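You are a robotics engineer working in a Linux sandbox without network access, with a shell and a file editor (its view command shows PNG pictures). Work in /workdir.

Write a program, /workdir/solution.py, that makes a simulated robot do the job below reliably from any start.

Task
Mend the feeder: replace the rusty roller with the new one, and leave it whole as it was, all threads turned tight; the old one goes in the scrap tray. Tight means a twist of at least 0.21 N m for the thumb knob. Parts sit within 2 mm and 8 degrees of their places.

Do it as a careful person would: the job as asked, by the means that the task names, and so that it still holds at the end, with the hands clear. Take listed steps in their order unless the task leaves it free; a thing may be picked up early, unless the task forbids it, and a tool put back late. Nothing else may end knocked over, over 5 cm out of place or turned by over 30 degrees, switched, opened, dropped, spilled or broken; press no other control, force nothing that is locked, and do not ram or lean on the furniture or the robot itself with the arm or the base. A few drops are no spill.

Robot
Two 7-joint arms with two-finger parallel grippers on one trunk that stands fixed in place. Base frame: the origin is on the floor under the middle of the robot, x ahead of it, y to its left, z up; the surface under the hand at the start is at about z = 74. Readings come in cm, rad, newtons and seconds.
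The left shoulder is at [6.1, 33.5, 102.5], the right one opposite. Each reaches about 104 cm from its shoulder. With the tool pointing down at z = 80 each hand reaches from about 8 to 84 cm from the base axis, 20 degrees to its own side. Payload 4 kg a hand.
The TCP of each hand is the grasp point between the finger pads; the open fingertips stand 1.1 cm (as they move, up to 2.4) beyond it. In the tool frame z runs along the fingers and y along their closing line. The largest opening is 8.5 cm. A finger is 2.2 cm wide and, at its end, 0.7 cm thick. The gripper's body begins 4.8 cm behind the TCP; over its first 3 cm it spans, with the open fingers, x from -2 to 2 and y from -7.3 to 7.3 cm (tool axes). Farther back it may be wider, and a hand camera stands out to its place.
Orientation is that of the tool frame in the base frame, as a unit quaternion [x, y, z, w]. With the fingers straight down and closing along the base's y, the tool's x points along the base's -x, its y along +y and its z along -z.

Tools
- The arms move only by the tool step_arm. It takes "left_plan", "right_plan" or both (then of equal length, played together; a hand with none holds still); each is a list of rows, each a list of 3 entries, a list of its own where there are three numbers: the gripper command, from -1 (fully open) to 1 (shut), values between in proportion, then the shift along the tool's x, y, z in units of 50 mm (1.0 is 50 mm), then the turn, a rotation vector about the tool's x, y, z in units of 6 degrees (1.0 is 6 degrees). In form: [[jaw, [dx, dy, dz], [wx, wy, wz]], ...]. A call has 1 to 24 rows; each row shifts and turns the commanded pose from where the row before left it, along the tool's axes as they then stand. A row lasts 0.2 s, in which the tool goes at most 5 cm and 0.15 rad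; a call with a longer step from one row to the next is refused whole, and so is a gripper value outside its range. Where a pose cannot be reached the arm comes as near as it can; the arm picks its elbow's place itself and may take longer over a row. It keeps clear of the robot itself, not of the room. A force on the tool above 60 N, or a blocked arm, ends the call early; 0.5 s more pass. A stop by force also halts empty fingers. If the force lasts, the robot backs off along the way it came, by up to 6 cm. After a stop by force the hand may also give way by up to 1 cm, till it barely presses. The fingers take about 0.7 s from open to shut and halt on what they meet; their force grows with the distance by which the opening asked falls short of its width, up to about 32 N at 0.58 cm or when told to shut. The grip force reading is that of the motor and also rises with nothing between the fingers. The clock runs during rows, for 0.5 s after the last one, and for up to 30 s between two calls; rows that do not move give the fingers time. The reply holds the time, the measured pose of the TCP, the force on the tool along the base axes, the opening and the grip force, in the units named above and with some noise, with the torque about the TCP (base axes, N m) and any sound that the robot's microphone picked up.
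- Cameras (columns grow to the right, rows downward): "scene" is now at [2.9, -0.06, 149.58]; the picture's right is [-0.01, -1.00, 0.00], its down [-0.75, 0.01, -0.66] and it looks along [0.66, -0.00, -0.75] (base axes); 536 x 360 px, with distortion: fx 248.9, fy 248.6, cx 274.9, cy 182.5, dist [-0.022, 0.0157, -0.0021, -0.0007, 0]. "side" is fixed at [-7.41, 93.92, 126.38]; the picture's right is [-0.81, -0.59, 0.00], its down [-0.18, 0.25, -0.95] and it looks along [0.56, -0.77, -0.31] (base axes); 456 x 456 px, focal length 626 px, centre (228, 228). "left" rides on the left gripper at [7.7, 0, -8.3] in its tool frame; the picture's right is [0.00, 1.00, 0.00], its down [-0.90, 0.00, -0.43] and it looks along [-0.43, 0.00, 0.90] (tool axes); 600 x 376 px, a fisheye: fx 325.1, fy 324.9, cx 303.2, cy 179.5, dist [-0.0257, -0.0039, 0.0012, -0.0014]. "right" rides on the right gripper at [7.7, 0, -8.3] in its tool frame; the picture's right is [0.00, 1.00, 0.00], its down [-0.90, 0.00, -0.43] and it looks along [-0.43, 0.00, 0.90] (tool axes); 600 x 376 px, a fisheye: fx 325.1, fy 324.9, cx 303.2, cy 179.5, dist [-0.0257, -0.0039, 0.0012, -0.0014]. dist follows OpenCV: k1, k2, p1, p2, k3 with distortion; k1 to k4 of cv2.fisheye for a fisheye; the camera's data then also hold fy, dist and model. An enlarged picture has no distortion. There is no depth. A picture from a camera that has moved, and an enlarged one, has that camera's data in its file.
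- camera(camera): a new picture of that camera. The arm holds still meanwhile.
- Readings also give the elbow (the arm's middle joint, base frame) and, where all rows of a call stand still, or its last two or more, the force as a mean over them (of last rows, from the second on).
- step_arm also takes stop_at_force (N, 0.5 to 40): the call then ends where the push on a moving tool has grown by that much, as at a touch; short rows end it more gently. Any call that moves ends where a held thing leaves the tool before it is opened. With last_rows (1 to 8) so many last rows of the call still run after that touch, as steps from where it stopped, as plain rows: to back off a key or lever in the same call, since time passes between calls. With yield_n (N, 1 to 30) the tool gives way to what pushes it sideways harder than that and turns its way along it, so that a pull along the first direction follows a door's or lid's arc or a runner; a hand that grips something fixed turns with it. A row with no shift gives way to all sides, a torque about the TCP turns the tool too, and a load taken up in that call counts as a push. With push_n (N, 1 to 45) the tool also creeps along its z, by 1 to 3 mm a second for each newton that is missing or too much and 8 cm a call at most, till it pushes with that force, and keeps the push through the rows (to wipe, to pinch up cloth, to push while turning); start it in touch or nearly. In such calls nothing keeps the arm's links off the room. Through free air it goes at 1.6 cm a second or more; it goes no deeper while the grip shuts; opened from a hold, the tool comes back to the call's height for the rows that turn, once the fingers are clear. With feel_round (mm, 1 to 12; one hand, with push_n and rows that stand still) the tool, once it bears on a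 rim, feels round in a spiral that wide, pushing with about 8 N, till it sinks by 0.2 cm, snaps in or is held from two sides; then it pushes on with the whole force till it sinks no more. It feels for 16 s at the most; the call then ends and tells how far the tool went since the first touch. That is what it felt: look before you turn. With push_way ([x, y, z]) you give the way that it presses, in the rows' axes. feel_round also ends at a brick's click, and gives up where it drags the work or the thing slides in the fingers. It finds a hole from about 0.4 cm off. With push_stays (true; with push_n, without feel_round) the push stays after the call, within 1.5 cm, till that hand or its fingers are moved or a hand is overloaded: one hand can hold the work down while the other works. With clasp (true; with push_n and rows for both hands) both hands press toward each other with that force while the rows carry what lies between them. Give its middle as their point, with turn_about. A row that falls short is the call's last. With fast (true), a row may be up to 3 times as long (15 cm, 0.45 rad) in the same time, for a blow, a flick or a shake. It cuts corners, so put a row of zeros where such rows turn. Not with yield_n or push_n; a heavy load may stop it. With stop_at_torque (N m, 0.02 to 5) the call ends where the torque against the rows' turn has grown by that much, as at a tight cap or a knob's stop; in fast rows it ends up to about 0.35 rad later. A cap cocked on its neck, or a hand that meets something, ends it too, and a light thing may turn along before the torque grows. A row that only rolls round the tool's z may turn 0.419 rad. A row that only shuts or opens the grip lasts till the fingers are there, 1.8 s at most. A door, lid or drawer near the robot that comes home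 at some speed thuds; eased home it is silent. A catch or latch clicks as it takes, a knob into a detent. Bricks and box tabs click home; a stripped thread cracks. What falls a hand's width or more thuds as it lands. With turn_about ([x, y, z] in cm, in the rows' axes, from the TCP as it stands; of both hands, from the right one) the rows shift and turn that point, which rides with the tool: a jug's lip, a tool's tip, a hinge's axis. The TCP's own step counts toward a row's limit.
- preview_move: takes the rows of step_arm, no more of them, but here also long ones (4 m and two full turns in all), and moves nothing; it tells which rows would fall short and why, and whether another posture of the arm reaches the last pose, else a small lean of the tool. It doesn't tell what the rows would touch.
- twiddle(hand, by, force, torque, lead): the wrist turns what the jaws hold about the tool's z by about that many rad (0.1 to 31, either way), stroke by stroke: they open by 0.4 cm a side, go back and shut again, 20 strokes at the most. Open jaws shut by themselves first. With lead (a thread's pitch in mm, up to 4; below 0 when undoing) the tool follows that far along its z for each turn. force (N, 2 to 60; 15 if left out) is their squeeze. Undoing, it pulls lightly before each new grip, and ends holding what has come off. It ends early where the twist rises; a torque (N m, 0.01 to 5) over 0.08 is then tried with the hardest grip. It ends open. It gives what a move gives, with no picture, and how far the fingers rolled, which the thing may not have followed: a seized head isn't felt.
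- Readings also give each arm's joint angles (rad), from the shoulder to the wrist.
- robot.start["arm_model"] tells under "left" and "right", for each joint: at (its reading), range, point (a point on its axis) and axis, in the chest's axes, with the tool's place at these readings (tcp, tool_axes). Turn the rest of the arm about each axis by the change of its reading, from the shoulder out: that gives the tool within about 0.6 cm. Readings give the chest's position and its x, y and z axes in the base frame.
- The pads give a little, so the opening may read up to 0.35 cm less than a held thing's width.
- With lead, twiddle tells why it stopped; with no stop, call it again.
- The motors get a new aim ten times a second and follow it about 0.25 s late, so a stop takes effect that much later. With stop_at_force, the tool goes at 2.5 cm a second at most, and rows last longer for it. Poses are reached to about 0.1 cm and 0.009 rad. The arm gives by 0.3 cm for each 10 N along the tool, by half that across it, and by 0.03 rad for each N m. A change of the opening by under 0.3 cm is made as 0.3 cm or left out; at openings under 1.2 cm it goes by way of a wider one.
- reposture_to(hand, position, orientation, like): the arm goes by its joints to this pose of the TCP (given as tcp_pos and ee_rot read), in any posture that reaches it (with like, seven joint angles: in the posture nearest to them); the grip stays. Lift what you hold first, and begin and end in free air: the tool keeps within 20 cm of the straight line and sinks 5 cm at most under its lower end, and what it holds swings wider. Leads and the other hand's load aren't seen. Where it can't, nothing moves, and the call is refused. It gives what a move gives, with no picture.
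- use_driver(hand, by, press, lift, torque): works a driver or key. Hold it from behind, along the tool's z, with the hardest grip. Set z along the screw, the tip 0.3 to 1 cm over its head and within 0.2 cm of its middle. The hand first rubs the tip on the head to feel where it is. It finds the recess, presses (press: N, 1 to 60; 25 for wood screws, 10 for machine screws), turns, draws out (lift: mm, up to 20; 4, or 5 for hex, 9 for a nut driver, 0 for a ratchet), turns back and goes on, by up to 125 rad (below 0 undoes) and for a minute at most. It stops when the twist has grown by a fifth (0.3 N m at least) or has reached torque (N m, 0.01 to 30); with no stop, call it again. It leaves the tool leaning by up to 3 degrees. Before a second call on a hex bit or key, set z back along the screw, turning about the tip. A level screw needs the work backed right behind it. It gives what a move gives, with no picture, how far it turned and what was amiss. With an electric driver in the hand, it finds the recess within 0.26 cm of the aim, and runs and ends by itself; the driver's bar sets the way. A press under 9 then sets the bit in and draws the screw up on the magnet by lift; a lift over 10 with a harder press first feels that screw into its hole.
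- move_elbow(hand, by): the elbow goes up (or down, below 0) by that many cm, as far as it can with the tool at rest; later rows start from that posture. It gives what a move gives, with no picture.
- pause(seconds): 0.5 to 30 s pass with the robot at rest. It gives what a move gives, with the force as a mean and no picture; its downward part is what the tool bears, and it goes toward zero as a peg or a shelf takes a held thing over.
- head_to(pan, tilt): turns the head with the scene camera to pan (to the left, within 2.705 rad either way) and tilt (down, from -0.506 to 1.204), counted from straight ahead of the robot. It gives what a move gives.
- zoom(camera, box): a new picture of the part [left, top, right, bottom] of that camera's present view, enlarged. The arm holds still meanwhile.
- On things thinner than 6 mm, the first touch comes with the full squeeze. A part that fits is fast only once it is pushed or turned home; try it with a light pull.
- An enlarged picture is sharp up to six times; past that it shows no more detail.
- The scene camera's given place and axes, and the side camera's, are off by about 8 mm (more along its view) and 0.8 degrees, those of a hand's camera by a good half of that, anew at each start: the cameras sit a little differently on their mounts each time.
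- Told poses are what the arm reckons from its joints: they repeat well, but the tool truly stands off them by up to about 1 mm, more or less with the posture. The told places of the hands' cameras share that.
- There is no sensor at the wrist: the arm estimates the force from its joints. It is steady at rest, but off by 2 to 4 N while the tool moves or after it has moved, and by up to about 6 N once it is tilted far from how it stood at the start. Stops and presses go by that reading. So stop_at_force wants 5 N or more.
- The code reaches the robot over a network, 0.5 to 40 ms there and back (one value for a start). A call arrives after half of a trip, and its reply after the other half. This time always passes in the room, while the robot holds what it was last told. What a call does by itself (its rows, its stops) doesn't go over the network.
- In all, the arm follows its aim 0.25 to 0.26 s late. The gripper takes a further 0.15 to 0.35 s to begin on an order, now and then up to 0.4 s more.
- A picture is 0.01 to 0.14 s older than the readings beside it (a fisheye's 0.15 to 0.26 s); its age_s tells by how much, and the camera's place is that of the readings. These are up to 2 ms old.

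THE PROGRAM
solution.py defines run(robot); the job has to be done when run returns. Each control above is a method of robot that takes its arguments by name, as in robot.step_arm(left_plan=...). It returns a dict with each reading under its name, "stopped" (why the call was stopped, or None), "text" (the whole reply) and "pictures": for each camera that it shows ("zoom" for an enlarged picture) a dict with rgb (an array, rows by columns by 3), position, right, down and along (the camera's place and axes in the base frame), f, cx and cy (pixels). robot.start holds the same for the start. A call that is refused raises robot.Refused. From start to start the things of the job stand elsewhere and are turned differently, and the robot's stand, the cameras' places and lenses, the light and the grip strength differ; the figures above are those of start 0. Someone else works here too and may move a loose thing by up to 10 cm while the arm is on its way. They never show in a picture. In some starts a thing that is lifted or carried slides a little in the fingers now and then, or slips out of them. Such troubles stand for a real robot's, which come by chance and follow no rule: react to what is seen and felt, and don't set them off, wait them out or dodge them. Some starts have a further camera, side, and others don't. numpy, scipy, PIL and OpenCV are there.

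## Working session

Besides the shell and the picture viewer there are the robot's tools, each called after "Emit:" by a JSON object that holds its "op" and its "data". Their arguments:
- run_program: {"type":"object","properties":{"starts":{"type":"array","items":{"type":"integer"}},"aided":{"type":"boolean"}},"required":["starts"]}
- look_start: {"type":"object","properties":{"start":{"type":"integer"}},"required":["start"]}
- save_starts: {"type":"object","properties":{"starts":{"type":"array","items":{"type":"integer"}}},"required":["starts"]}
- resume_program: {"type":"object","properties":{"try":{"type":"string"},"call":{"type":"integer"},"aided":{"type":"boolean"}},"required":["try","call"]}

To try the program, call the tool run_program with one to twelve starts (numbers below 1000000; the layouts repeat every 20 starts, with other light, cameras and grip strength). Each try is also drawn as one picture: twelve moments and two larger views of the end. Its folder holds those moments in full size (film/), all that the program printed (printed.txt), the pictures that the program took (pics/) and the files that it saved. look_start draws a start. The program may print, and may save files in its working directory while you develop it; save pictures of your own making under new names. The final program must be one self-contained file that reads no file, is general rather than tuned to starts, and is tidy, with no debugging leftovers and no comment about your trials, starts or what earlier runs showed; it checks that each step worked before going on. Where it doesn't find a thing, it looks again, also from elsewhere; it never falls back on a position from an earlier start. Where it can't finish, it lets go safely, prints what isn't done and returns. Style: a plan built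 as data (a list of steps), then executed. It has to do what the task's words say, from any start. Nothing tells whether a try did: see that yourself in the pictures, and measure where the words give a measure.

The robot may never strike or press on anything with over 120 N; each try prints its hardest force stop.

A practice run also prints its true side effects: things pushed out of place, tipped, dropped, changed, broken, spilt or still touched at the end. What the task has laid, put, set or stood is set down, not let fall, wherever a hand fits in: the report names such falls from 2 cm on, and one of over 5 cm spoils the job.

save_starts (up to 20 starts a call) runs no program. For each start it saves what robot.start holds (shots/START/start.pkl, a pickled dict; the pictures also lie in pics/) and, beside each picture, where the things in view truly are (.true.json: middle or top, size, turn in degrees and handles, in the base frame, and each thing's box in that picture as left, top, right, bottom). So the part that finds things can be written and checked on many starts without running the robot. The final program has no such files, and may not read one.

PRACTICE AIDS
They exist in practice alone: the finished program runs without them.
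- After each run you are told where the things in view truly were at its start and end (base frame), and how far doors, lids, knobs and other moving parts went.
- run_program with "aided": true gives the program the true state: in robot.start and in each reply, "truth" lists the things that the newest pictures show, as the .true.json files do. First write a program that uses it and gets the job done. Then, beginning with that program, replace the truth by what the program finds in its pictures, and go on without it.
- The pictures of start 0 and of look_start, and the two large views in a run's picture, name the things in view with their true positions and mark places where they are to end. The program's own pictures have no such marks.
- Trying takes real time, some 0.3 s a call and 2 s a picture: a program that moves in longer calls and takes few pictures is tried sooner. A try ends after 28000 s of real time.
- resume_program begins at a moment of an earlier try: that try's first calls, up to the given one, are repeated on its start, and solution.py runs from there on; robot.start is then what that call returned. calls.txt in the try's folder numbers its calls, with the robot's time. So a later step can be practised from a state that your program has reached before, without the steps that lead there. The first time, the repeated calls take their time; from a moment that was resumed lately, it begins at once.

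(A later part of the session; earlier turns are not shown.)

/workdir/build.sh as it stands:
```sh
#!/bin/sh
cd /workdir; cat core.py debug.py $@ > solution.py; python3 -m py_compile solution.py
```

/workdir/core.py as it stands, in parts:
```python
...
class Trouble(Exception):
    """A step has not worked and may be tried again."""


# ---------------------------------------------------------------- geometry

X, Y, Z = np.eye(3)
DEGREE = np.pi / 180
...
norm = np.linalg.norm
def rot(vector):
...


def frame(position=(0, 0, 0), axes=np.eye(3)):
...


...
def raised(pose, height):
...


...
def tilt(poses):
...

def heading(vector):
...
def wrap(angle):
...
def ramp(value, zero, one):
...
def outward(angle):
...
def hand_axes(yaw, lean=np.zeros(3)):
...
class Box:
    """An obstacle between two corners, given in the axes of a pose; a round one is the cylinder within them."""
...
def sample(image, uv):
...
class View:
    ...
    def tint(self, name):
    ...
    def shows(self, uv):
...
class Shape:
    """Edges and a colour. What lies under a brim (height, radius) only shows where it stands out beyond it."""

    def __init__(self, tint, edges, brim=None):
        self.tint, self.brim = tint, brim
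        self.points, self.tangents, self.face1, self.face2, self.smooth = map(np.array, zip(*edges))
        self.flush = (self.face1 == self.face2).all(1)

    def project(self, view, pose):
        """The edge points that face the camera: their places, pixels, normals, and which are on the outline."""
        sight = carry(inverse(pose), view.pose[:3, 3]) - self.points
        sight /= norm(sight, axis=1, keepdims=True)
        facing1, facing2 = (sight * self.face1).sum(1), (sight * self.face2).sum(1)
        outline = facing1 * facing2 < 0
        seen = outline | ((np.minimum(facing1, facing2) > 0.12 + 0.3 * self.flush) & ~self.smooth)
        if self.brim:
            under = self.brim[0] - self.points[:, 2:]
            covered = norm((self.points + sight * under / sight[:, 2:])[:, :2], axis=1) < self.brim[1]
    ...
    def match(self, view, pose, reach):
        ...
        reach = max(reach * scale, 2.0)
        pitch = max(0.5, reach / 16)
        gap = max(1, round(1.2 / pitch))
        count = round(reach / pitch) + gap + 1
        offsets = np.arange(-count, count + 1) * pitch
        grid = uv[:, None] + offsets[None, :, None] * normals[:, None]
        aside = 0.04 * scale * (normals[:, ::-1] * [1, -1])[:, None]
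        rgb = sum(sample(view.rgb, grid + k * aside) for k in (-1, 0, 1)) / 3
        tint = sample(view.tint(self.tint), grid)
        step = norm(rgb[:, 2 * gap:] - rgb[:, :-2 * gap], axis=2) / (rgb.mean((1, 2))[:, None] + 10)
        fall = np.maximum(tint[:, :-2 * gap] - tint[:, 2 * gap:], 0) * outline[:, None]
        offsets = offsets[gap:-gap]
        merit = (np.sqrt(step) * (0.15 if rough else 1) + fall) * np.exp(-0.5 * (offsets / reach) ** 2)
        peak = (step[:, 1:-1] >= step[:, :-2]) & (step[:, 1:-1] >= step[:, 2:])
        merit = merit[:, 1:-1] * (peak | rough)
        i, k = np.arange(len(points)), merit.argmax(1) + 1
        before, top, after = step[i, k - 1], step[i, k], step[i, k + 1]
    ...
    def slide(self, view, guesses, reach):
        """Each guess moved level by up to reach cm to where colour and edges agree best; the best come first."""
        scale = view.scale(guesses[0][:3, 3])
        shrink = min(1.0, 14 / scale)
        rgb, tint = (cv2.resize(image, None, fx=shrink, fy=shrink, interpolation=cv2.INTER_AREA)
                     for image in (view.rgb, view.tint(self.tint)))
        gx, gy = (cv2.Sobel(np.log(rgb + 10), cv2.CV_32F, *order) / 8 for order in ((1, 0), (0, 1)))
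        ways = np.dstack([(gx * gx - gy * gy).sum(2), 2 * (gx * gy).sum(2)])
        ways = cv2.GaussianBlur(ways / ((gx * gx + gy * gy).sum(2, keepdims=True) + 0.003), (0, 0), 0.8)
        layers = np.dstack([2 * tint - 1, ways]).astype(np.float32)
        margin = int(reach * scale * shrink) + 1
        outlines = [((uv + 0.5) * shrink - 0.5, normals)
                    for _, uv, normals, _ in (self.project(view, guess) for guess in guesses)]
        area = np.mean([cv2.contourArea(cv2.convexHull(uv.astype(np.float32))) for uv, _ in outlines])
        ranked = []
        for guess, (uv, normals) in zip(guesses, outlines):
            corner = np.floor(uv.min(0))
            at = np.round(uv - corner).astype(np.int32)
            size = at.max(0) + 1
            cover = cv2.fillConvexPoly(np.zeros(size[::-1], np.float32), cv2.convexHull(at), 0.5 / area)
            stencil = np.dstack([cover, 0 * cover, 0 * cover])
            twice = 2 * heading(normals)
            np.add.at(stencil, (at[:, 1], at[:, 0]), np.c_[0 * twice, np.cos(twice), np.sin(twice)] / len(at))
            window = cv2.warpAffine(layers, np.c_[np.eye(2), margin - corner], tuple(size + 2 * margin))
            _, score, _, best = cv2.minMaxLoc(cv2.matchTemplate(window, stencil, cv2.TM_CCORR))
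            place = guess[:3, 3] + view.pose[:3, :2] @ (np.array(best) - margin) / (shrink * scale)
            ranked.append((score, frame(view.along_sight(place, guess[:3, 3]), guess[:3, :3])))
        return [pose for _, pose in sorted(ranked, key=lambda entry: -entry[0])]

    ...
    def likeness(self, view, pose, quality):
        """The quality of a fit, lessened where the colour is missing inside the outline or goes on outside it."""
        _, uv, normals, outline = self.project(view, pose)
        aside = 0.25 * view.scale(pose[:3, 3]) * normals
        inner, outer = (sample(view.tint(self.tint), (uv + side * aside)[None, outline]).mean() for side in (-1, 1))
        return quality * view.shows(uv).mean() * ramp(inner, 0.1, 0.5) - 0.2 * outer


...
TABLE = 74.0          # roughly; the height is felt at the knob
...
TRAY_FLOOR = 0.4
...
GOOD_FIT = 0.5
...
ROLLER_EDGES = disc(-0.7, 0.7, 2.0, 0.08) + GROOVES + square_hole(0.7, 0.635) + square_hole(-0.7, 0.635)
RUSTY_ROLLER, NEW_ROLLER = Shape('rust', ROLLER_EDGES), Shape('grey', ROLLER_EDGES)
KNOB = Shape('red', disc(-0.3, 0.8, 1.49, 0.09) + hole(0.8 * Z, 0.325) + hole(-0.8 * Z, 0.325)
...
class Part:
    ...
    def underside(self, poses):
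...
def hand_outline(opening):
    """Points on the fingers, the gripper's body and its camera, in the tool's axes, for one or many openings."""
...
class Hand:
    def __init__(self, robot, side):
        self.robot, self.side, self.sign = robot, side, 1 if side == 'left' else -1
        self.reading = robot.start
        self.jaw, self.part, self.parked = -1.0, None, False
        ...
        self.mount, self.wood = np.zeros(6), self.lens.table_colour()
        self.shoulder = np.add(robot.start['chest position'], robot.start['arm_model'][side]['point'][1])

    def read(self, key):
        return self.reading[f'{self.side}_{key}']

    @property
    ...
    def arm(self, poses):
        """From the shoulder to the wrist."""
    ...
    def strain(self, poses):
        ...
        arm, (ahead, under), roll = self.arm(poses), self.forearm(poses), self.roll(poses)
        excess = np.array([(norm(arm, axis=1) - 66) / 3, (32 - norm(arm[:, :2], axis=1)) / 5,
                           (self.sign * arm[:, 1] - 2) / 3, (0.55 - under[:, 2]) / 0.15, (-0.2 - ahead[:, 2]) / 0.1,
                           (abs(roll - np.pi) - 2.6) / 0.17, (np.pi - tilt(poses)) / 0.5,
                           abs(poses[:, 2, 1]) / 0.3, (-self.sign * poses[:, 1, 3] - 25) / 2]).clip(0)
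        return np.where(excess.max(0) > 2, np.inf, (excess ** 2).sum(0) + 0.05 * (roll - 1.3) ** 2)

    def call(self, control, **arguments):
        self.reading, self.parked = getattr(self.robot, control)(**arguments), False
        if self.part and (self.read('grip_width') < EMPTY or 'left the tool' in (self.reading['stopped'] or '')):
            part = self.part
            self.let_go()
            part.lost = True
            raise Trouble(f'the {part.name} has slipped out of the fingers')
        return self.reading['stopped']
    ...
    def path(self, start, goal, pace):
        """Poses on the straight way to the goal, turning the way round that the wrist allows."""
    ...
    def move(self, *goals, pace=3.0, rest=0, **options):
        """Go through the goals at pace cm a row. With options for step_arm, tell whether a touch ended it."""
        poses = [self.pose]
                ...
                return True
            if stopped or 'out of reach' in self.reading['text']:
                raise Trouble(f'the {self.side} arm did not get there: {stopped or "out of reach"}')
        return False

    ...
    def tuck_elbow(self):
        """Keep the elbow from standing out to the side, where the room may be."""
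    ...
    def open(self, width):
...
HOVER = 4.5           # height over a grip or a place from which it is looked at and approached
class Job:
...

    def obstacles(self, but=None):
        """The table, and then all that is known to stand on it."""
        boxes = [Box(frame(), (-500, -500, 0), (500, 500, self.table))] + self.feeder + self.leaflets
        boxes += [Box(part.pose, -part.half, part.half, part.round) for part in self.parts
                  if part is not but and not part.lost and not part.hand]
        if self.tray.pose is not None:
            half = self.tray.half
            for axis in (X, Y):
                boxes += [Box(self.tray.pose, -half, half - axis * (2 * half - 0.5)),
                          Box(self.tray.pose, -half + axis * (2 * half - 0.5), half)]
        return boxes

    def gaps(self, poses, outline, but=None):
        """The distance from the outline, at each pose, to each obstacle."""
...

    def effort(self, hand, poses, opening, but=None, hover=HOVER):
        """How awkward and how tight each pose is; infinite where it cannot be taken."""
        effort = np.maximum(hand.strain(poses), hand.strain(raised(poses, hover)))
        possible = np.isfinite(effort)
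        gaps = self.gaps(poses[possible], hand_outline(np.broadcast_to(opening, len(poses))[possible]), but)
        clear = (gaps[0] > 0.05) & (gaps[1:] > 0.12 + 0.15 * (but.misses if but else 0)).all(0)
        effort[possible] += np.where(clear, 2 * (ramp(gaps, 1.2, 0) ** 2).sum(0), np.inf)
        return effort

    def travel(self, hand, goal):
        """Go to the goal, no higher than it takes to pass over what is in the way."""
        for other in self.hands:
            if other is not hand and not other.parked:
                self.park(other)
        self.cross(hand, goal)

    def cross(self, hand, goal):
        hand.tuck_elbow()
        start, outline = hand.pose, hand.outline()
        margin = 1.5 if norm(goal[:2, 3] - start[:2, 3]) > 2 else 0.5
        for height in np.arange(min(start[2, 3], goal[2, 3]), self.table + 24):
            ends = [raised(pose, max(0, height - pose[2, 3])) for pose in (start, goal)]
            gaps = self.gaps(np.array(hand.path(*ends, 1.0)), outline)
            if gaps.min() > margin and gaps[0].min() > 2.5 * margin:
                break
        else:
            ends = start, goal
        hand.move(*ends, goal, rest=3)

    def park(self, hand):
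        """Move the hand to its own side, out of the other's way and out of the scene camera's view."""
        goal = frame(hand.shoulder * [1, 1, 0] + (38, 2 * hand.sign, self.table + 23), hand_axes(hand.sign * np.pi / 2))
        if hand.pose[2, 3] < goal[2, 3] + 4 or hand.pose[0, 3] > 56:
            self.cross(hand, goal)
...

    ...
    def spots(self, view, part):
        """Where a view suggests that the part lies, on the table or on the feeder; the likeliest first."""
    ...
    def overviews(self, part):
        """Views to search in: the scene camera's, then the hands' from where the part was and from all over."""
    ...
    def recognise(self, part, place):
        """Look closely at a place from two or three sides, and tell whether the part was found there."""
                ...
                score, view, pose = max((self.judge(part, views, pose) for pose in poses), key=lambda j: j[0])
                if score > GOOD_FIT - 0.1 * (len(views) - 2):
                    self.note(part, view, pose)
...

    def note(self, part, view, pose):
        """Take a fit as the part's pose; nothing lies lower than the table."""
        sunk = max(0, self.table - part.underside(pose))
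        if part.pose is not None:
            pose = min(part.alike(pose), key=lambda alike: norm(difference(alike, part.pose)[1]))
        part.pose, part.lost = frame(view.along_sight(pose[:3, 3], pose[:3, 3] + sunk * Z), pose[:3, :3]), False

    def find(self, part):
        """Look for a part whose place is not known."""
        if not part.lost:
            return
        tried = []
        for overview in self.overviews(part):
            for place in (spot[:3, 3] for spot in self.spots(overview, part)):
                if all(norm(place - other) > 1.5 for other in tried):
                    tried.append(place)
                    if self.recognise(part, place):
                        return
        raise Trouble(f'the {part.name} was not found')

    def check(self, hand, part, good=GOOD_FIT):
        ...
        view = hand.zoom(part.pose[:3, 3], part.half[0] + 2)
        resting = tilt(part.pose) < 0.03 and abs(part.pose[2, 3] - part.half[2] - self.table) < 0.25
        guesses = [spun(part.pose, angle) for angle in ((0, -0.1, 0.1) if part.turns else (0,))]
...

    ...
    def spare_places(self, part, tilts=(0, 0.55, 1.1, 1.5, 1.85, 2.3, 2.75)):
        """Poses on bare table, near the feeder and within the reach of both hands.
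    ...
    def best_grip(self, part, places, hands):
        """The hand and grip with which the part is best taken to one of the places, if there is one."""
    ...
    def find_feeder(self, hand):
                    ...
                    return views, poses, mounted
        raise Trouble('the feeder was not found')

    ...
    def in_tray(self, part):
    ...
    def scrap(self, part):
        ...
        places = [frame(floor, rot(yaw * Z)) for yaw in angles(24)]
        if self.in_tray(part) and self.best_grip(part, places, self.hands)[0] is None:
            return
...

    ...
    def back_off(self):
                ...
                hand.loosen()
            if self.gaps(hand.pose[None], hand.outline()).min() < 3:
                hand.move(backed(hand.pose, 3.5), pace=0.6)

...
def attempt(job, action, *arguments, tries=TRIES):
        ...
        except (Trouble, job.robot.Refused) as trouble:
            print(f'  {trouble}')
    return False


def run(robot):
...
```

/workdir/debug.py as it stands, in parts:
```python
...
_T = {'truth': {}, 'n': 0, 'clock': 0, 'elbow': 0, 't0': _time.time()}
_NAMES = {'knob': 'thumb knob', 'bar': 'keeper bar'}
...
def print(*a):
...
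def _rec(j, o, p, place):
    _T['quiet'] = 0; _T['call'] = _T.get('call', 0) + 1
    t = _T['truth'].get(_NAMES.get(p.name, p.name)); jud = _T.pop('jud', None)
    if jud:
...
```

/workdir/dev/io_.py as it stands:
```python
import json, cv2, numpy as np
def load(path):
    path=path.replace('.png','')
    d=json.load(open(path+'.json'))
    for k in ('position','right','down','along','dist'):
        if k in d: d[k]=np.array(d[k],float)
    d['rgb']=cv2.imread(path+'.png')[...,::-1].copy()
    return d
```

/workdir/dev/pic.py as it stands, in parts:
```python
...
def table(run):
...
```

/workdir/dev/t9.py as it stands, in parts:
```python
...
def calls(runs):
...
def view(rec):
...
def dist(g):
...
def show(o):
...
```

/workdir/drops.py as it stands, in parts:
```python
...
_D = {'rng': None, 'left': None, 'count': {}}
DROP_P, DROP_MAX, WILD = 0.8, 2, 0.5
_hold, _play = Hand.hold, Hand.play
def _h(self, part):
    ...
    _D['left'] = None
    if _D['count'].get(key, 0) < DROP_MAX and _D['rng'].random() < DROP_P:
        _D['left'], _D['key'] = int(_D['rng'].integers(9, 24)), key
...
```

```bash
cd /workdir && python3 - <<'E'
s=open('core.py').read()
def rep(old,new,n=1):
    global s
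    assert s.count(old)==n,(s.count(old),old)
    s=s.replace(old,new)
rep('''    """A step has not worked and may be tried again."""
''','''    """A step has not worked and may be tried again."""


class Missing(Trouble):
    """A thing has been searched for everywhere in vain."""
''')
# shiny
rep('''    """Edges and a colour. What lies under a brim (height, radius) only shows where it stands out beyond it."""

    def __init__(self, tint, edges, brim=None):
        self.tint, self.brim = tint, brim
''','''    """Edges and a colour.

    brim: (height, radius); what lies under it only shows where it stands out beyond it
    shiny: it mirrors its surroundings, so that from close by its colour tells nothing
    """

    def __init__(self, tint, edges, brim=None, shiny=False):
        self.tint, self.brim, self.shiny = tint, brim, shiny
''')
rep('''        self.flush = (self.face1 == self.face2).all(1)
''','''        self.flush = (self.face1 == self.face2).all(1)

    def colour_in(self, view):
        return np.full(view.rgb.shape[:2], 0.5, np.float32) if self.shiny else view.tint(self.tint)
''')
rep("tint = sample(view.tint(self.tint), grid)","tint = sample(self.colour_in(view), grid)")
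rep("for image in (view.rgb, view.tint(self.tint)))","for image in (view.rgb, self.colour_in(view)))")
rep('''        return quality * view.shows(uv).mean() * ramp(inner, 0.1, 0.5) - 0.2 * outer
''','''        quality *= view.shows(uv).mean()
        return quality if self.shiny else quality * ramp(inner, 0.1, 0.5) - 0.2 * outer
''')
rep("Shape('grey', ROLLER_EDGES)","Shape('grey', ROLLER_EDGES, shiny=True)")
# hand
rep('''        self.shoulder = np.add(robot.start['chest position'], robot.start['arm_model'][side]['point'][1])
''','''        self.shoulder = np.add(robot.start['chest position'], robot.start['arm_model'][side]['point'][1])
        self.berth = frame(self.shoulder * [1, 1, 0] + (38, 2 * self.sign, TABLE + 23),
                           hand_axes(self.sign * np.pi / 2))
        self.barred = []      # goals that it did not get to
''')
rep('''        excess = np.array([(norm(arm, axis=1) - 66) / 3, (32 - norm(arm[:, :2], axis=1)) / 5,
                           (self.sign * arm[:, 1] - 2) / 3, (0.55 - under[:, 2]) / 0.15, (-0.2 - ahead[:, 2]) / 0.1,
                           (abs(roll - np.pi) - 2.6) / 0.17, (np.pi - tilt(poses)) / 0.5,
                           abs(poses[:, 2, 1]) / 0.3, (-self.sign * poses[:, 1, 3] - 25) / 2]).clip(0)
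        return np.where(excess.max(0) > 2, np.inf, (excess ** 2).sum(0) + 0.05 * (roll - 1.3) ** 2)
''','''        excess = np.array([
            (norm(arm, axis=1) - 66) / 3,                                   # stretched
            (32 - norm(arm[:, :2], axis=1)) / 5, (20 - arm[:, 0]) / 4,      # close to the body
            (self.sign * arm[:, 1] - 2) / 3,                                # out to its side
            (-self.sign * poses[:, 1, 3] - 20) / 2,                         # over on the other's side
            (0.55 - under[:, 2]) / 0.15, (-0.2 - ahead[:, 2]) / 0.1,        # wrist bent
            (abs(roll - np.pi) - 2.6) / 0.17,                               # wrist wound up
            (np.pi - tilt(poses)) / 0.5, abs(poses[:, 2, 1]) / 0.3]).clip(0)  # leaning
        strain = (excess ** 2).sum(0) + 0.05 * (roll - 1.3) ** 2
        for goal in self.barred:
            strain += 30 * (norm((poses - goal) * [1, 1, 1, 0.1], axis=(1, 2)) < 0.6)
        return np.where(excess.max(0) > 2, np.inf, strain)
''')
rep('''            if stopped or 'out of reach' in self.reading['text']:
''','''            if stopped or 'out of reach' in self.reading['text']:
                self.barred.append(goals[-1])
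''')
# obstacles
rep('''    def obstacles(self, but=None):
        """The table, and then all that is known to stand on it."""
''','''    def obstacles(self, but):
        """The table, and then all that is known to stand on it and the hands' berths, but for some of these."""
''')
rep('''                  if part is not but and not part.lost and not part.hand]
        if self.tray.pose is not None:
''','''                  if part not in but and not part.lost and not part.hand]
        boxes += [Box(hand.berth, (-9, -11, -45), (13, 11, 5)) for hand in self.hands if hand not in but]
        if self.tray.pose is not None and self.tray not in but:
''')
rep("def gaps(self, poses, outline, but=None):","def gaps(self, poses, outline, *but):")
rep('''    def effort(self, hand, poses, opening, but=None, hover=HOVER):
        """How awkward and how tight each pose is; infinite where it cannot be taken."""
''','''    def effort(self, hand, poses, opening, part=None, hover=HOVER):
        """How awkward and how tight each pose is, with or round the part; infinite where it cannot be taken."""
''')
rep('''        gaps = self.gaps(poses[possible], hand_outline(np.broadcast_to(opening, len(poses))[possible]), but)
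        clear = (gaps[0] > 0.05) & (gaps[1:] > 0.12 + 0.15 * (but.misses if but else 0)).all(0)
''','''        gaps = self.gaps(poses[possible], hand_outline(np.broadcast_to(opening, len(poses))[possible]), hand, part)
        clear = (gaps[0] > 0.05) & (gaps[1:] > 0.12 + 0.15 * (part.misses if part else 0)).all(0)
''')
rep('''        """Go to the goal, no higher than it takes to pass over what is in the way."""
        for other in self.hands:
''','''        """Go to the goal while the other hand is parked."""
        for other in self.hands:
''')
rep('''        hand.tuck_elbow()
        start, outline = hand.pose, hand.outline()
        margin = 1.5 if norm(goal[:2, 3] - start[:2, 3]) > 2 else 0.5
        for height in np.arange(min(start[2, 3], goal[2, 3]), self.table + 24):
            ends = [raised(pose, max(0, height - pose[2, 3])) for pose in (start, goal)]
            gaps = self.gaps(np.array(hand.path(*ends, 1.0)), outline)
            if gaps.min() > margin and gaps[0].min() > 2.5 * margin:
                break
        else:
            ends = start, goal
        hand.move(*ends, goal, rest=3)
''','''        """Go to the goal, no higher than it takes to pass over what is in the way."""
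        hand.tuck_elbow()
        start, outline, routes = hand.pose, hand.outline(), []
        margin = 1.5 if norm(goal[:2, 3] - start[:2, 3]) > 2 else 0.5
        for height in np.arange(min(start[2, 3], goal[2, 3], self.table + 23), self.table + 24):
            ends = [raised(pose, max(0, height - pose[2, 3])) for pose in (start, goal)]
            gaps = self.gaps(np.array(hand.path(*ends, 1.0)), outline, hand)
            routes.append((round(min(gaps.min(), gaps[0].min() / 2.5), 2), ends))
            if routes[-1][0] > margin:
                break
        clearance, ends = max(routes, key=lambda route: route[0])
        if clearance < min(0, self.gaps(start[None], outline, hand).min()) - 0.1:
            hand.barred.append(goal)
            raise Trouble(f'the way of the {hand.side} hand is not clear')
        hand.move(*ends, goal, rest=3)
''')
rep('''        goal = frame(hand.shoulder * [1, 1, 0] + (38, 2 * hand.sign, self.table + 23), hand_axes(hand.sign * np.pi / 2))
        if hand.pose''','''        goal = hand.berth
        if hand.pose''')
rep("if self.gaps(hand.pose[None], hand.outline()).min() < 3:","if self.gaps(hand.pose[None], hand.outline(), *self.hands).min() < 3:")
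# recognise / note / find
rep("if score > GOOD_FIT - 0.1 * (len(views) - 2):","if score > GOOD_FIT + 0.05 * (3 - len(views)):")
rep('''        """Take a fit as the part's pose; nothing lies lower than the table."""
        sunk = max(0, self.table - part.underside(pose))
        if part.pose is not None:
''','''        """Take a fit as the part's pose. Nothing lies lower than the table; what it alone bears lies square on it."""
        gaps = self.gaps(pose[None], part.shape.points, part)
        free = gaps[0].min() < 0.3 < gaps[1:].min()
        askew = wrap(4 * tilt(pose)) / 4
        if free and abs(askew) < 0.2:
            pose = frame(pose[:3, 3], rot(askew * outward(heading(pose[:3, 2]) - np.pi / 2)) @ pose[:3, :3])
        sunk = max(self.table - part.underside(pose), -0.3 * free)
        if part.pose is not None:
''')
rep('''        """Look for a part whose place is not known."""
        if not part.lost:
            return
        tried = []
        for overview in self.overviews(part):
            for place in (spot[:3, 3] for spot in self.spots(overview, part)):
                if all(norm(place - other) > 1.5 for other in tried):
                    tried.append(place)
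                    if self.recognise(part, place):
                        return
        raise Trouble(f'the {part.name} was not found')
''','''        """Look for a part whose place is not known: up to three times, farther afield each time."""
        if not part.lost:
            return
        for count in (2, 3, None):
            tried = []
            for overview in itertools.islice(self.overviews(part), count):
                for place in (spot[:3, 3] for spot in self.spots(overview, part)):
                    if all(norm(place - other) > 1.5 for other in tried):
                        tried.append(place)
                        if self.recognise(part, place):
                            return
        raise Missing(f'the {part.name} was not found')
''')
rep("raise Trouble('the feeder was not found')","raise Missing('the feeder was not found')")
rep("resting = tilt(part.pose) < 0.03 and abs(part.pose[2, 3] - part.half[2] - self.table) < 0.25",
    "resting = abs(wrap(4 * tilt(part.pose))) < 0.1 and part.underside(part.pose) < self.table + 0.25")
rep("if self.in_tray(part) and self.best_grip(part, places, self.hands)[0] is None:","if self.in_tray(part) and self.best_grip(part, self.spare_places(part), self.hands)[0] is None:")
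rep('''            print(f'  {trouble}')
''','''            print(f'  {trouble}')
            if isinstance(trouble, Missing):
                break
''')
open('core.py','w').write(s)
E
python3 - <<'E'
import sys; sys.path.insert(0,'/workdir')
from core import *
for t in (0.1,1.45,1.7,3.0):
  for w in (0.3,2.5,4):
    pose=frame(axes=rot(t*outward(w))@rot(0.7*Z)); a=wrap(4*tilt(pose))/4
    print(round(float(tilt(frame(axes=rot(a*outward(heading(pose[:3,2])-np.pi/2))@pose[:3,:3]))),4),end=' ')
E
awk 'length>120' core.py
```

```text
0.0 0.0 0.0 1.5708 1.5708 1.5708 1.5708 1.5708 1.5708 3.1416 3.1416 3.1416 
```

```bash
cd /workdir && python3 - <<'E'
s=open('core.py').read()
def rep(old,new,n=1):
    global s
    assert s.count(old)==n,(s.count(old),old)
    s=s.replace(old,new)
rep('''            for axis in (X, Y):
                boxes += [Box(self.tray.pose, -half, half - axis * (2 * half - 0.5)),
                          Box(self.tray.pose, -half + axis * (2 * half - 0.5), half)]
''','''            sides = ((X, 0.5), (Y, 0.5), (Z, TRAY_FLOOR / 2))
            boxes += [Box(self.tray.pose, -half, half - axis * (2 * half - thick)) for axis, thick in sides]
            boxes += [Box(self.tray.pose, axis * (2 * half - thick) - half, half) for axis, thick in sides[:2]]
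''')
open('core.py','w').write(s)
d=open('drops.py').read()
d=d.replace("DROP_P, DROP_MAX, WILD = 0.8, 2, 0.5","DROP_P, DROP_MAX, WILD = 0.85, 3, 0.35")
d=d.replace("if _D['count'].get(key, 0) < DROP_MAX and","if _D['count'].get(key, 0) < (DROP_MAX if part.name != 'knob' else KNOB_MAX) and")
d=d.replace("_hold, _play =","KNOB_MAX = 0\n_hold, _play =")
open('drops.py','w').write(d)
g=open('debug.py').read()
g=g.replace("t = _T['truth'].get(_NAMES.get(p.name, p.name)); jud","t = _T['truth'].get(_NAMES.get(p.name, p.name)); jud")
open('debug.py','w').write(g)
E
./build.sh drops.py && cd dev && python3 - <<'E'
from t9 import *
A=calls(['024'])
G=[g for g in A if dist(g)<3.5][::9]
for o in run(G): show(o)
E
```

```text
024s52_32 scrap tray d 0.6 mv 0.0 (75.4, 0) s 0.98 e 0.24 dt 0 1s
024s52_247 bar d 0.1 mv 0.0 (74.4, 0) s 0.94 e 0.19 dt 1 17s
024s53_166 rusty roller d 0.4 mv 0.0 (74.7, 0) s 0.83 e 0.20 dt 1 4s
024s54_162 new roller d 1.2 mv 0.0 (80.6, 90) s 0.29 e 1.35 dt 6 | s 0.31 e 1.26 dt 6 7s
024s54_1164 new roller d 1.2 mv 0.0 (80.6, 90) s 0.71 e 0.08 dt 0 4s
024s55_105 bar d 0.2 mv 0.0 (74.6, 9) s 0.93 e 0.17 dt 1 18s
024s56_110 bar d 0.9 mv 0.0 (75.2, 170) s 0.75 e 0.06 dt 2 18s
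024s57_124 knob d 0.6 mv 0.0 (74.8, 180) s 0.79 e 0.09 dt 0 2s
024s58_71 bar d 0.4 mv 0.0 (74.4, 0) s 0.92 e 0.08 dt 0 18s
024s58_297 knob d 0.5 mv 0.0 (74.8, 0) s 0.77 e 0.16 dt 1 2s
024s60_56 knob d 1.3 mv 0.0 (75.5, 90) s 0.66 e 0.10 dt 0 2s
024s60_273 new roller d 0.2 mv 0.0 (74.7, 0) s 0.84 e 0.20 dt 1 4s
024s61_237 bar d 0.6 mv 0.0 (79.0, 0) s 0.83 e 0.16 dt 0 17s
024s63_89 knob d 0.4 mv 0.0 (74.8, 180) s 0.79 e 0.19 dt 0 2s
```

Emit:
{"op": "run_program", "data": {"starts": [64,65,66,67,68,69,70,71,72,73,74,75], "aided": true}}

```text
start 64: the program ran to its end; ended at 1278 s after 400 calls; force stops 0; side effects: none; picture: runs/025_start64/film.png
truly, at the start (base frame, cm): new roller middle [58.6, -20.7, 74.7], turned 150.0 degrees; keeper bar middle [51.3, -6.0, 81.3], turned -90.0 degrees; thumb knob middle [51.3, -10.8, 82.5], turned -90.0 degrees; rusty roller middle [51.3, -6.0, 80.1], turned -90.0 degrees; scrap tray top [53.1, 20.0, 74.4], turned -90.0 degrees; scrap tray middle [53.1, 20.0, 75.4], turned -90.0 degrees; drilled pipe middle [48.6, 42.5, 77.4], turned -90.0 degrees; clamp strap middle [59.0, 35.0, 74.5], turned -90.0 degrees; leaflet middle [78.9, -6.6, 87.3], turned -77.0 degrees; clamp strap middle [59.0, 40.5, 74.5], turned -90.0 degrees
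truly, at the end (base frame, cm): new roller middle [51.3, -6.0, 80.1], turned 180.0 degrees; keeper bar middle [51.3, -5.9, 81.3], turned -90.0 degrees; thumb knob middle [51.3, -10.8, 82.5], turned 36.0 degrees; rusty roller middle [53.3, 20.1, 75.1], turned 165.0 degrees; scrap tray top [53.2, 20.0, 74.4], turned -90.0 degrees; drilled pipe middle [48.6, 42.5, 77.4], turned -90.0 degrees; clamp strap middle [59.0, 35.0, 74.5], turned -90.0 degrees; clamp strap middle [59.0, 40.5, 74.5], turned -90.0 degrees; scrap tray middle [53.2, 20.0, 75.4], turned -90.0 degrees; vee block middle [59.1, 46.5, 75.7], turned -90.0 degrees; vee block middle [59.1, 52.5, 75.7], turned -90.0 degrees
 400  1278s The feeder is mended.
 400  1278s elbow min -36.61 real 1365 s

start 65: the program ran to its end; ended at 1281 s after 402 calls; force stops 0; side effects: none; picture: runs/025_start65/film.png
truly, at the start (base frame, cm): new roller middle [57.9, -26.5, 74.7], turned 154.0 degrees; keeper bar middle [61.3, -16.0, 81.3], turned -90.0 degrees; thumb knob middle [61.3, -20.8, 82.5], turned -90.0 degrees; rusty roller middle [61.3, -16.0, 80.1], turned -90.0 degrees; scrap tray top [63.1, 10.0, 74.4], turned -90.0 degrees; scrap tray middle [63.1, 10.0, 75.4], turned -90.0 degrees; drilled pipe middle [58.6, 32.5, 77.4], turned -90.0 degrees; clamp strap middle [69.0, 25.0, 74.5], turned -90.0 degrees; clamp strap middle [69.0, 30.5, 74.5], turned -90.0 degrees
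truly, at the end (base frame, cm): new roller middle [61.3, -16.0, 80.1], turned -90.0 degrees; keeper bar middle [61.3, -15.9, 81.3], turned -90.0 degrees; thumb knob middle [61.3, -20.8, 82.5], turned -91.0 degrees; rusty roller middle [63.1, 10.0, 75.1], turned -45.0 degrees; scrap tray top [63.1, 10.0, 74.4], turned -90.0 degrees; drilled pipe middle [58.6, 32.5, 77.4], turned -90.0 degrees; vee block middle [69.1, 36.5, 75.7], turned -90.0 degrees; clamp strap middle [69.0, 30.5, 74.5], turned -90.0 degrees; vee block middle [69.1, 42.5, 75.7], turned -90.0 degrees; clamp strap middle [69.0, 25.0, 74.5], turned -90.0 degrees; scrap tray middle [63.1, 10.0, 75.4], turned -90.0 degrees
 402  1281s The feeder is mended.
 402  1281s elbow min -40.71 real 1371 s

start 66: the program ran to its end; ended at 1197 s after 350 calls; force stops 0; side effects: none; picture: runs/025_start66/film.png
truly, at the start (base frame, cm): new roller middle [73.6, -14.6, 74.7], turned -88.0 degrees; keeper bar middle [66.3, -1.0, 81.3], turned -90.0 degrees; thumb knob middle [66.3, -5.8, 82.5], turned -90.0 degrees; rusty roller middle [66.3, -1.0, 80.1], turned -90.0 degrees; scrap tray top [68.1, 25.0, 74.4], turned -90.0 degrees; scrap tray middle [68.1, 25.0, 75.4], turned -90.0 degrees; drilled pipe middle [63.6, 47.5, 77.4], turned -90.0 degrees; clamp strap middle [74.0, 40.0, 74.5], turned -90.0 degrees
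truly, at the end (base frame, cm): new roller middle [66.3, -1.0, 80.1], turned -88.0 degrees; keeper bar middle [66.3, -0.9, 81.3], turned -90.0 degrees; thumb knob middle [66.3, -5.8, 82.5], turned -36.0 degrees; rusty roller middle [68.1, 24.9, 75.1], turned -135.0 degrees; scrap tray top [68.1, 25.0, 74.4], turned -90.0 degrees; drilled pipe middle [63.6, 47.5, 77.4], turned -90.0 degrees; scrap tray middle [68.1, 25.0, 75.4], turned -90.0 degrees; clamp strap middle [74.0, 40.0, 74.5], turned -90.0 degrees; clamp strap middle [74.0, 45.5, 74.5], turned -90.0 degrees; vee block middle [74.1, 51.5, 75.7], turned -90.0 degrees; vee block middle [74.1, 57.5, 75.7], turned -90.0 degrees
 350  1197s The feeder is mended.
 350  1197s elbow min -39.4 real 1293 s

start 67: the program ran to its end; ended at 1234 s after 363 calls; force stops 0; side effects: none; picture: runs/025_start67/film.png
truly, at the start (base frame, cm): new roller middle [56.4, -27.4, 74.7], turned -23.0 degrees; keeper bar middle [61.3, -11.0, 81.3], turned -90.0 degrees; thumb knob middle [61.3, -15.8, 82.5], turned -90.0 degrees; rusty roller middle [61.3, -11.0, 80.1], turned -90.0 degrees; scrap tray top [63.1, 15.0, 74.4], turned -90.0 degrees; scrap tray middle [63.1, 15.0, 75.4], turned -90.0 degrees; drilled pipe middle [58.6, 37.5, 77.4], turned -90.0 degrees; clamp strap middle [69.0, 30.0, 74.5], turned -90.0 degrees
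truly, at the end (base frame, cm): new roller middle [61.3, -11.0, 80.1], turned 0.0 degrees; keeper bar middle [61.3, -11.0, 81.3], turned 90.0 degrees; thumb knob middle [61.3, -15.8, 82.5], turned -62.0 degrees; rusty roller middle [63.1, 15.1, 75.1], turned -46.0 degrees; scrap tray top [63.1, 15.2, 74.4], turned -91.0 degrees; drilled pipe middle [58.6, 37.5, 77.4], turned -90.0 degrees; clamp strap middle [69.0, 35.5, 74.5], turned -90.0 degrees; vee block middle [69.1, 41.5, 75.7], turned -90.0 degrees; clamp strap middle [69.0, 30.0, 74.5], turned -90.0 degrees; vee block middle [69.1, 47.5, 75.7], turned -90.0 degrees; scrap tray middle [63.1, 15.2, 75.4], turned -91.0 degrees
 363  1234s The feeder is mended.
 363  1234s elbow min -40.39 real 1361 s

start 68: the program ran to its end; ended at 1188 s after 379 calls; force stops 0; side effects: none; picture: runs/025_start68/film.png
truly, at the start (base frame, cm): new roller middle [74.3, -32.6, 74.7], turned -162.0 degrees; keeper bar middle [66.3, -11.0, 81.3], turned -90.0 degrees; thumb knob middle [66.3, -15.8, 82.5], turned -90.0 degrees; rusty roller middle [66.3, -11.0, 80.1], turned -90.0 degrees; scrap tray top [68.1, 15.0, 74.4], turned -90.0 degrees; scrap tray middle [68.1, 15.0, 75.4], turned -90.0 degrees
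truly, at the end (base frame, cm): new roller middle [66.3, -11.0, 80.1], turned 90.0 degrees; keeper bar middle [66.3, -11.0, 81.3], turned -90.0 degrees; thumb knob middle [66.3, -15.8, 82.5], turned -75.0 degrees; rusty roller middle [68.0, 15.0, 75.1], turned 135.0 degrees; scrap tray top [68.1, 15.0, 74.4], turned -90.0 degrees; drilled pipe middle [63.6, 37.5, 77.4], turned -90.0 degrees; clamp strap middle [74.0, 35.5, 74.5], turned -90.0 degrees; vee block middle [74.1, 41.5, 75.7], turned -90.0 degrees; clamp strap middle [74.0, 30.0, 74.5], turned -90.0 degrees; scrap tray middle [68.1, 15.0, 75.4], turned -90.0 degrees; vee block middle [74.1, 47.5, 75.7], turned -90.0 degrees
 379  1188s The feeder is mended.
 379  1188s elbow min -39.8 real 1254 s

start 69: the program ran to its end; ended at 1046 s after 306 calls; force stops 0; side effects: none; picture: runs/025_start69/film.png
truly, at the start (base frame, cm): new roller middle [34.2, -17.9, 74.7], turned -55.0 degrees; keeper bar middle [51.3, -11.0, 81.3], turned -90.0 degrees; thumb knob middle [51.3, -15.8, 82.5], turned -90.0 degrees; rusty roller middle [51.3, -11.0, 80.1], turned -90.0 degrees; scrap tray top [53.1, 15.0, 74.4], turned -90.0 degrees; scrap tray middle [53.1, 15.0, 75.4], turned -90.0 degrees; leaflet middle [79.0, 1.2, 87.3], turned -106.0 degrees; clamp strap middle [59.0, 30.0, 74.5], turned -90.0 degrees
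truly, at the end (base frame, cm): new roller middle [51.3, -11.0, 80.1], turned 179.0 degrees; keeper bar middle [51.3, -11.0, 81.3], turned -90.0 degrees; thumb knob middle [51.3, -15.8, 82.5], turned -93.0 degrees; rusty roller middle [53.0, 15.1, 75.1], turned 45.0 degrees; scrap tray top [53.1, 15.0, 74.4], turned -90.0 degrees; drilled pipe middle [48.6, 37.5, 77.4], turned -90.0 degrees; clamp strap middle [59.0, 35.5, 74.5], turned -90.0 degrees; vee block middle [59.1, 41.5, 75.7], turned -90.0 degrees; clamp strap middle [59.0, 30.0, 74.5], turned -90.0 degrees; vee block middle [59.1, 47.5, 75.7], turned -90.0 degrees; scrap tray middle [53.1, 15.0, 75.4], turned -90.0 degrees
 306  1046s The feeder is mended.
 306  1046s elbow min -41.89 real 1073 s

start 70: the program ran to its end; ended at 1428 s after 425 calls; force stops 0; side effects: none; picture: runs/025_start70/film.png
truly, at the start (base frame, cm): new roller middle [67.0, -14.7, 74.7], turned -165.0 degrees; keeper bar middle [56.3, -1.0, 81.3], turned -90.0 degrees; thumb knob middle [56.3, -5.8, 82.5], turned -90.0 degrees; rusty roller middle [56.3, -1.0, 80.1], turned -90.0 degrees; scrap tray top [46.5, 0.5, 74.4], turned -109.0 degrees; scrap tray middle [46.5, 0.5, 75.4], turned -109.0 degrees
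truly, at the end (base frame, cm): new roller middle [56.3, -1.0, 80.1], turned -180.0 degrees; keeper bar middle [56.3, -0.9, 81.3], turned 90.0 degrees; thumb knob middle [56.3, -5.8, 82.5], turned -132.0 degrees; rusty roller middle [45.8, 0.6, 75.1], turned 77.0 degrees; scrap tray top [45.5, 0.7, 74.4], turned -108.0 degrees; drilled pipe middle [53.6, 47.5, 77.4], turned -90.0 degrees; clamp strap middle [64.0, 40.0, 74.5], turned -90.0 degrees; clamp strap middle [64.0, 45.5, 74.5], turned -90.0 degrees; vee block middle [64.1, 51.5, 75.7], turned -90.0 degrees; vee block middle [64.1, 57.5, 75.7], turned -90.0 degrees; scrap tray middle [45.5, 0.7, 75.4], turned -108.0 degrees
 425  1428s The feeder is mended.
 425  1428s elbow min -41.12 real 1569 s

start 71: the program ran to its end; ended at 1154 s after 349 calls; force stops 0; side effects: wd worn was dropped, not set down; picture: runs/025_start71/film.png
truly, at the start (base frame, cm): new roller middle [56.0, -27.1, 74.7], turned 155.0 degrees; keeper bar middle [51.3, -1.0, 81.3], turned -90.0 degrees; thumb knob middle [51.3, -5.8, 82.5], turned -90.0 degrees; rusty roller middle [51.3, -1.0, 80.1], turned -90.0 degrees; scrap tray top [53.1, 25.0, 74.4], turned -90.0 degrees; leaflet middle [75.0, -2.6, 87.3], turned -89.0 degrees; scrap tray middle [53.1, 25.0, 75.4], turned -90.0 degrees
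truly, at the end (base frame, cm): new roller middle [51.3, -1.0, 80.1], turned 180.0 degrees; keeper bar middle [51.3, -1.0, 81.3], turned -90.0 degrees; thumb knob middle [51.3, -5.8, 82.5], turned 30.0 degrees; rusty roller middle [50.5, 25.4, 75.1], turned -124.0 degrees; scrap tray top [52.7, 24.9, 74.4], turned -92.0 degrees; drilled pipe middle [48.6, 47.5, 77.4], turned -90.0 degrees; scrap tray middle [52.7, 24.9, 75.4], turned -92.0 degrees; clamp strap middle [59.0, 40.0, 74.5], turned -90.0 degrees; clamp strap middle [59.0, 45.5, 74.5], turned -90.0 degrees; vee block middle [59.1, 51.5, 75.7], turned -90.0 degrees; vee block middle [59.1, 57.5, 75.7], turned -90.0 degrees
 349  1154s The feeder is mended.
 349  1154s elbow min -41.01 real 1191 s

start 72: the program ran to its end; ended at 1317 s after 408 calls; force stops 0; side effects: none; picture: runs/025_start72/film.png
truly, at the start (base frame, cm): new roller middle [48.1, -22.6, 74.7], turned -118.0 degrees; keeper bar middle [51.3, -1.0, 81.3], turned -90.0 degrees; thumb knob middle [51.3, -5.8, 82.5], turned -90.0 degrees; rusty roller middle [51.3, -1.0, 80.1], turned -90.0 degrees; scrap tray top [53.1, 25.0, 74.4], turned -90.0 degrees; scrap tray middle [53.1, 25.0, 75.4], turned -90.0 degrees; leaflet middle [74.0, 6.4, 87.3], turned -91.0 degrees
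truly, at the end (base frame, cm): new roller middle [51.3, -1.0, 80.1], turned -180.0 degrees; keeper bar middle [51.3, -1.0, 81.3], turned -90.0 degrees; thumb knob middle [51.3, -5.8, 82.5], turned -175.0 degrees; rusty roller middle [53.1, 25.0, 75.1], turned 76.0 degrees; scrap tray top [53.1, 25.1, 74.4], turned -90.0 degrees; drilled pipe middle [48.6, 47.5, 77.4], turned -90.0 degrees; scrap tray middle [53.1, 25.1, 75.4], turned -90.0 degrees; clamp strap middle [59.0, 40.0, 74.5], turned -90.0 degrees; clamp strap middle [59.0, 45.5, 74.5], turned -90.0 degrees; vee block middle [59.1, 51.5, 75.7], turned -90.0 degrees; vee block middle [59.1, 57.5, 75.7], turned -90.0 degrees; leaflet middle [74.0, 6.4, 87.3], turned -91.0 degrees
 408  1317s The feeder is mended.
 408  1317s elbow min -39.51 real 1385 s

start 73: the program ran to its end; ended at 1354 s after 405 calls; force stops 0; side effects: none; picture: runs/025_start73/film.png
truly, at the start (base frame, cm): new roller middle [43.3, -20.4, 74.7], turned -73.0 degrees; keeper bar middle [56.3, -6.0, 81.3], turned -90.0 degrees; thumb knob middle [56.3, -10.8, 82.5], turned -90.0 degrees; rusty roller middle [56.3, -6.0, 80.1], turned -90.0 degrees; scrap tray top [58.1, 20.0, 74.4], turned -90.0 degrees; scrap tray middle [58.1, 20.0, 75.4], turned -90.0 degrees; drilled pipe middle [53.6, 42.5, 77.4], turned -90.0 degrees; clamp strap middle [64.0, 35.0, 74.5], turned -90.0 degrees
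truly, at the end (base frame, cm): new roller middle [56.3, -6.0, 80.1], turned 90.0 degrees; keeper bar middle [56.3, -6.0, 81.3], turned -90.0 degrees; thumb knob middle [56.3, -10.8, 82.5], turned -95.0 degrees; rusty roller middle [58.2, 20.1, 75.1], turned 105.0 degrees; scrap tray top [58.1, 20.1, 74.4], turned -90.0 degrees; drilled pipe middle [53.6, 42.5, 77.4], turned -90.0 degrees; clamp strap middle [64.0, 35.0, 74.5], turned -90.0 degrees; scrap tray middle [58.1, 20.1, 75.4], turned -90.0 degrees; clamp strap middle [64.0, 40.5, 74.5], turned -90.0 degrees; vee block middle [64.1, 46.5, 75.7], turned -90.0 degrees; vee block middle [64.1, 52.5, 75.7], turned -90.0 degrees
 405  1354s The feeder is mended.
 405  1354s elbow min -38.9 real 1459 s

start 74: the program ran to its end; ended at 1089 s after 305 calls; force stops 0; side effects: none; picture: runs/025_start74/film.png
truly, at the start (base frame, cm): new roller middle [55.0, -30.6, 74.7], turned -58.0 degrees; keeper bar middle [56.3, -16.0, 81.3], turned -90.0 degrees; thumb knob middle [56.3, -20.8, 82.5], turned -90.0 degrees; rusty roller middle [56.3, -16.0, 80.1], turned -90.0 degrees; scrap tray top [58.1, 10.0, 74.4], turned -90.0 degrees; scrap tray middle [58.1, 10.0, 75.4], turned -90.0 degrees; drilled pipe middle [53.6, 32.5, 77.4], turned -90.0 degrees; clamp strap middle [64.0, 25.0, 74.5], turned -90.0 degrees; clamp strap middle [64.0, 30.5, 74.5], turned -90.0 degrees
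truly, at the end (base frame, cm): new roller middle [56.3, -16.0, 80.1], turned -90.0 degrees; keeper bar middle [56.3, -16.0, 81.3], turned -90.0 degrees; thumb knob middle [56.3, -20.8, 82.5], turned -140.0 degrees; rusty roller middle [58.0, 10.0, 75.1], turned -46.0 degrees; scrap tray top [58.1, 10.0, 74.4], turned -90.0 degrees; drilled pipe middle [53.6, 32.5, 77.4], turned -90.0 degrees; vee block middle [64.1, 36.5, 75.7], turned -90.0 degrees; clamp strap middle [64.0, 30.5, 74.5], turned -90.0 degrees; vee block middle [64.1, 42.5, 75.7], turned -90.0 degrees; clamp strap middle [64.0, 25.0, 74.5], turned -90.0 degrees; scrap tray middle [58.1, 10.0, 75.4], turned -90.0 degrees
 305  1089s The feeder is mended.
 305  1089s elbow min -43.51 real 1243 s

start 75: the program ran to its end; ended at 763 s after 229 calls; force stops 0; side effects: wd worn is still touched; wd worn was dropped, not set down; picture: runs/025_start75/film.png
truly, at the start (base frame, cm): new roller middle [39.0, -6.4, 74.7], turned 109.0 degrees; keeper bar middle [51.3, -11.0, 81.3], turned -90.0 degrees; thumb knob middle [51.3, -15.8, 82.5], turned -90.0 degrees; rusty roller middle [51.3, -11.0, 80.1], turned -90.0 degrees; scrap tray top [53.1, 15.0, 74.4], turned -90.0 degrees; leaflet middle [75.3, -15.0, 87.3], turned -75.0 degrees; scrap tray middle [53.1, 15.0, 75.4], turned -90.0 degrees; drilled pipe middle [48.6, 37.5, 77.4], turned -90.0 degrees; clamp strap middle [59.0, 30.0, 74.5], turned -90.0 degrees
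truly, at the end (base frame, cm): new roller middle [38.9, -6.4, 74.7], turned 108.0 degrees; keeper bar middle [47.9, -31.7, 74.4], turned -60.0 degrees; thumb knob middle [43.3, 4.0, 74.8], turned -42.0 degrees; rusty roller middle [17.8, -7.5, 74.8], turned 0.0 degrees; scrap tray top [53.1, 15.0, 74.4], turned -90.0 degrees; drilled pipe middle [48.6, 37.5, 77.4], turned -90.0 degrees; clamp strap middle [59.0, 35.5, 74.5], turned -90.0 degrees; vee block middle [59.1, 41.5, 75.7], turned -90.0 degrees; clamp strap middle [59.0, 30.0, 74.5], turned -90.0 degrees; vee block middle [59.1, 47.5, 75.7], turned -90.0 degrees; scrap tray middle [53.1, 15.0, 75.4], turned -90.0 degrees; leaflet middle [75.3, -15.0, 87.3], turned -75.0 degrees
 229   763s Not done: put the rusty roller in the scrap tray; put the new roller on the shaft; put the bar back; put the knob back and turn it tight; take the hands away
 229   763s elbow min -44.62 real 975 s
```

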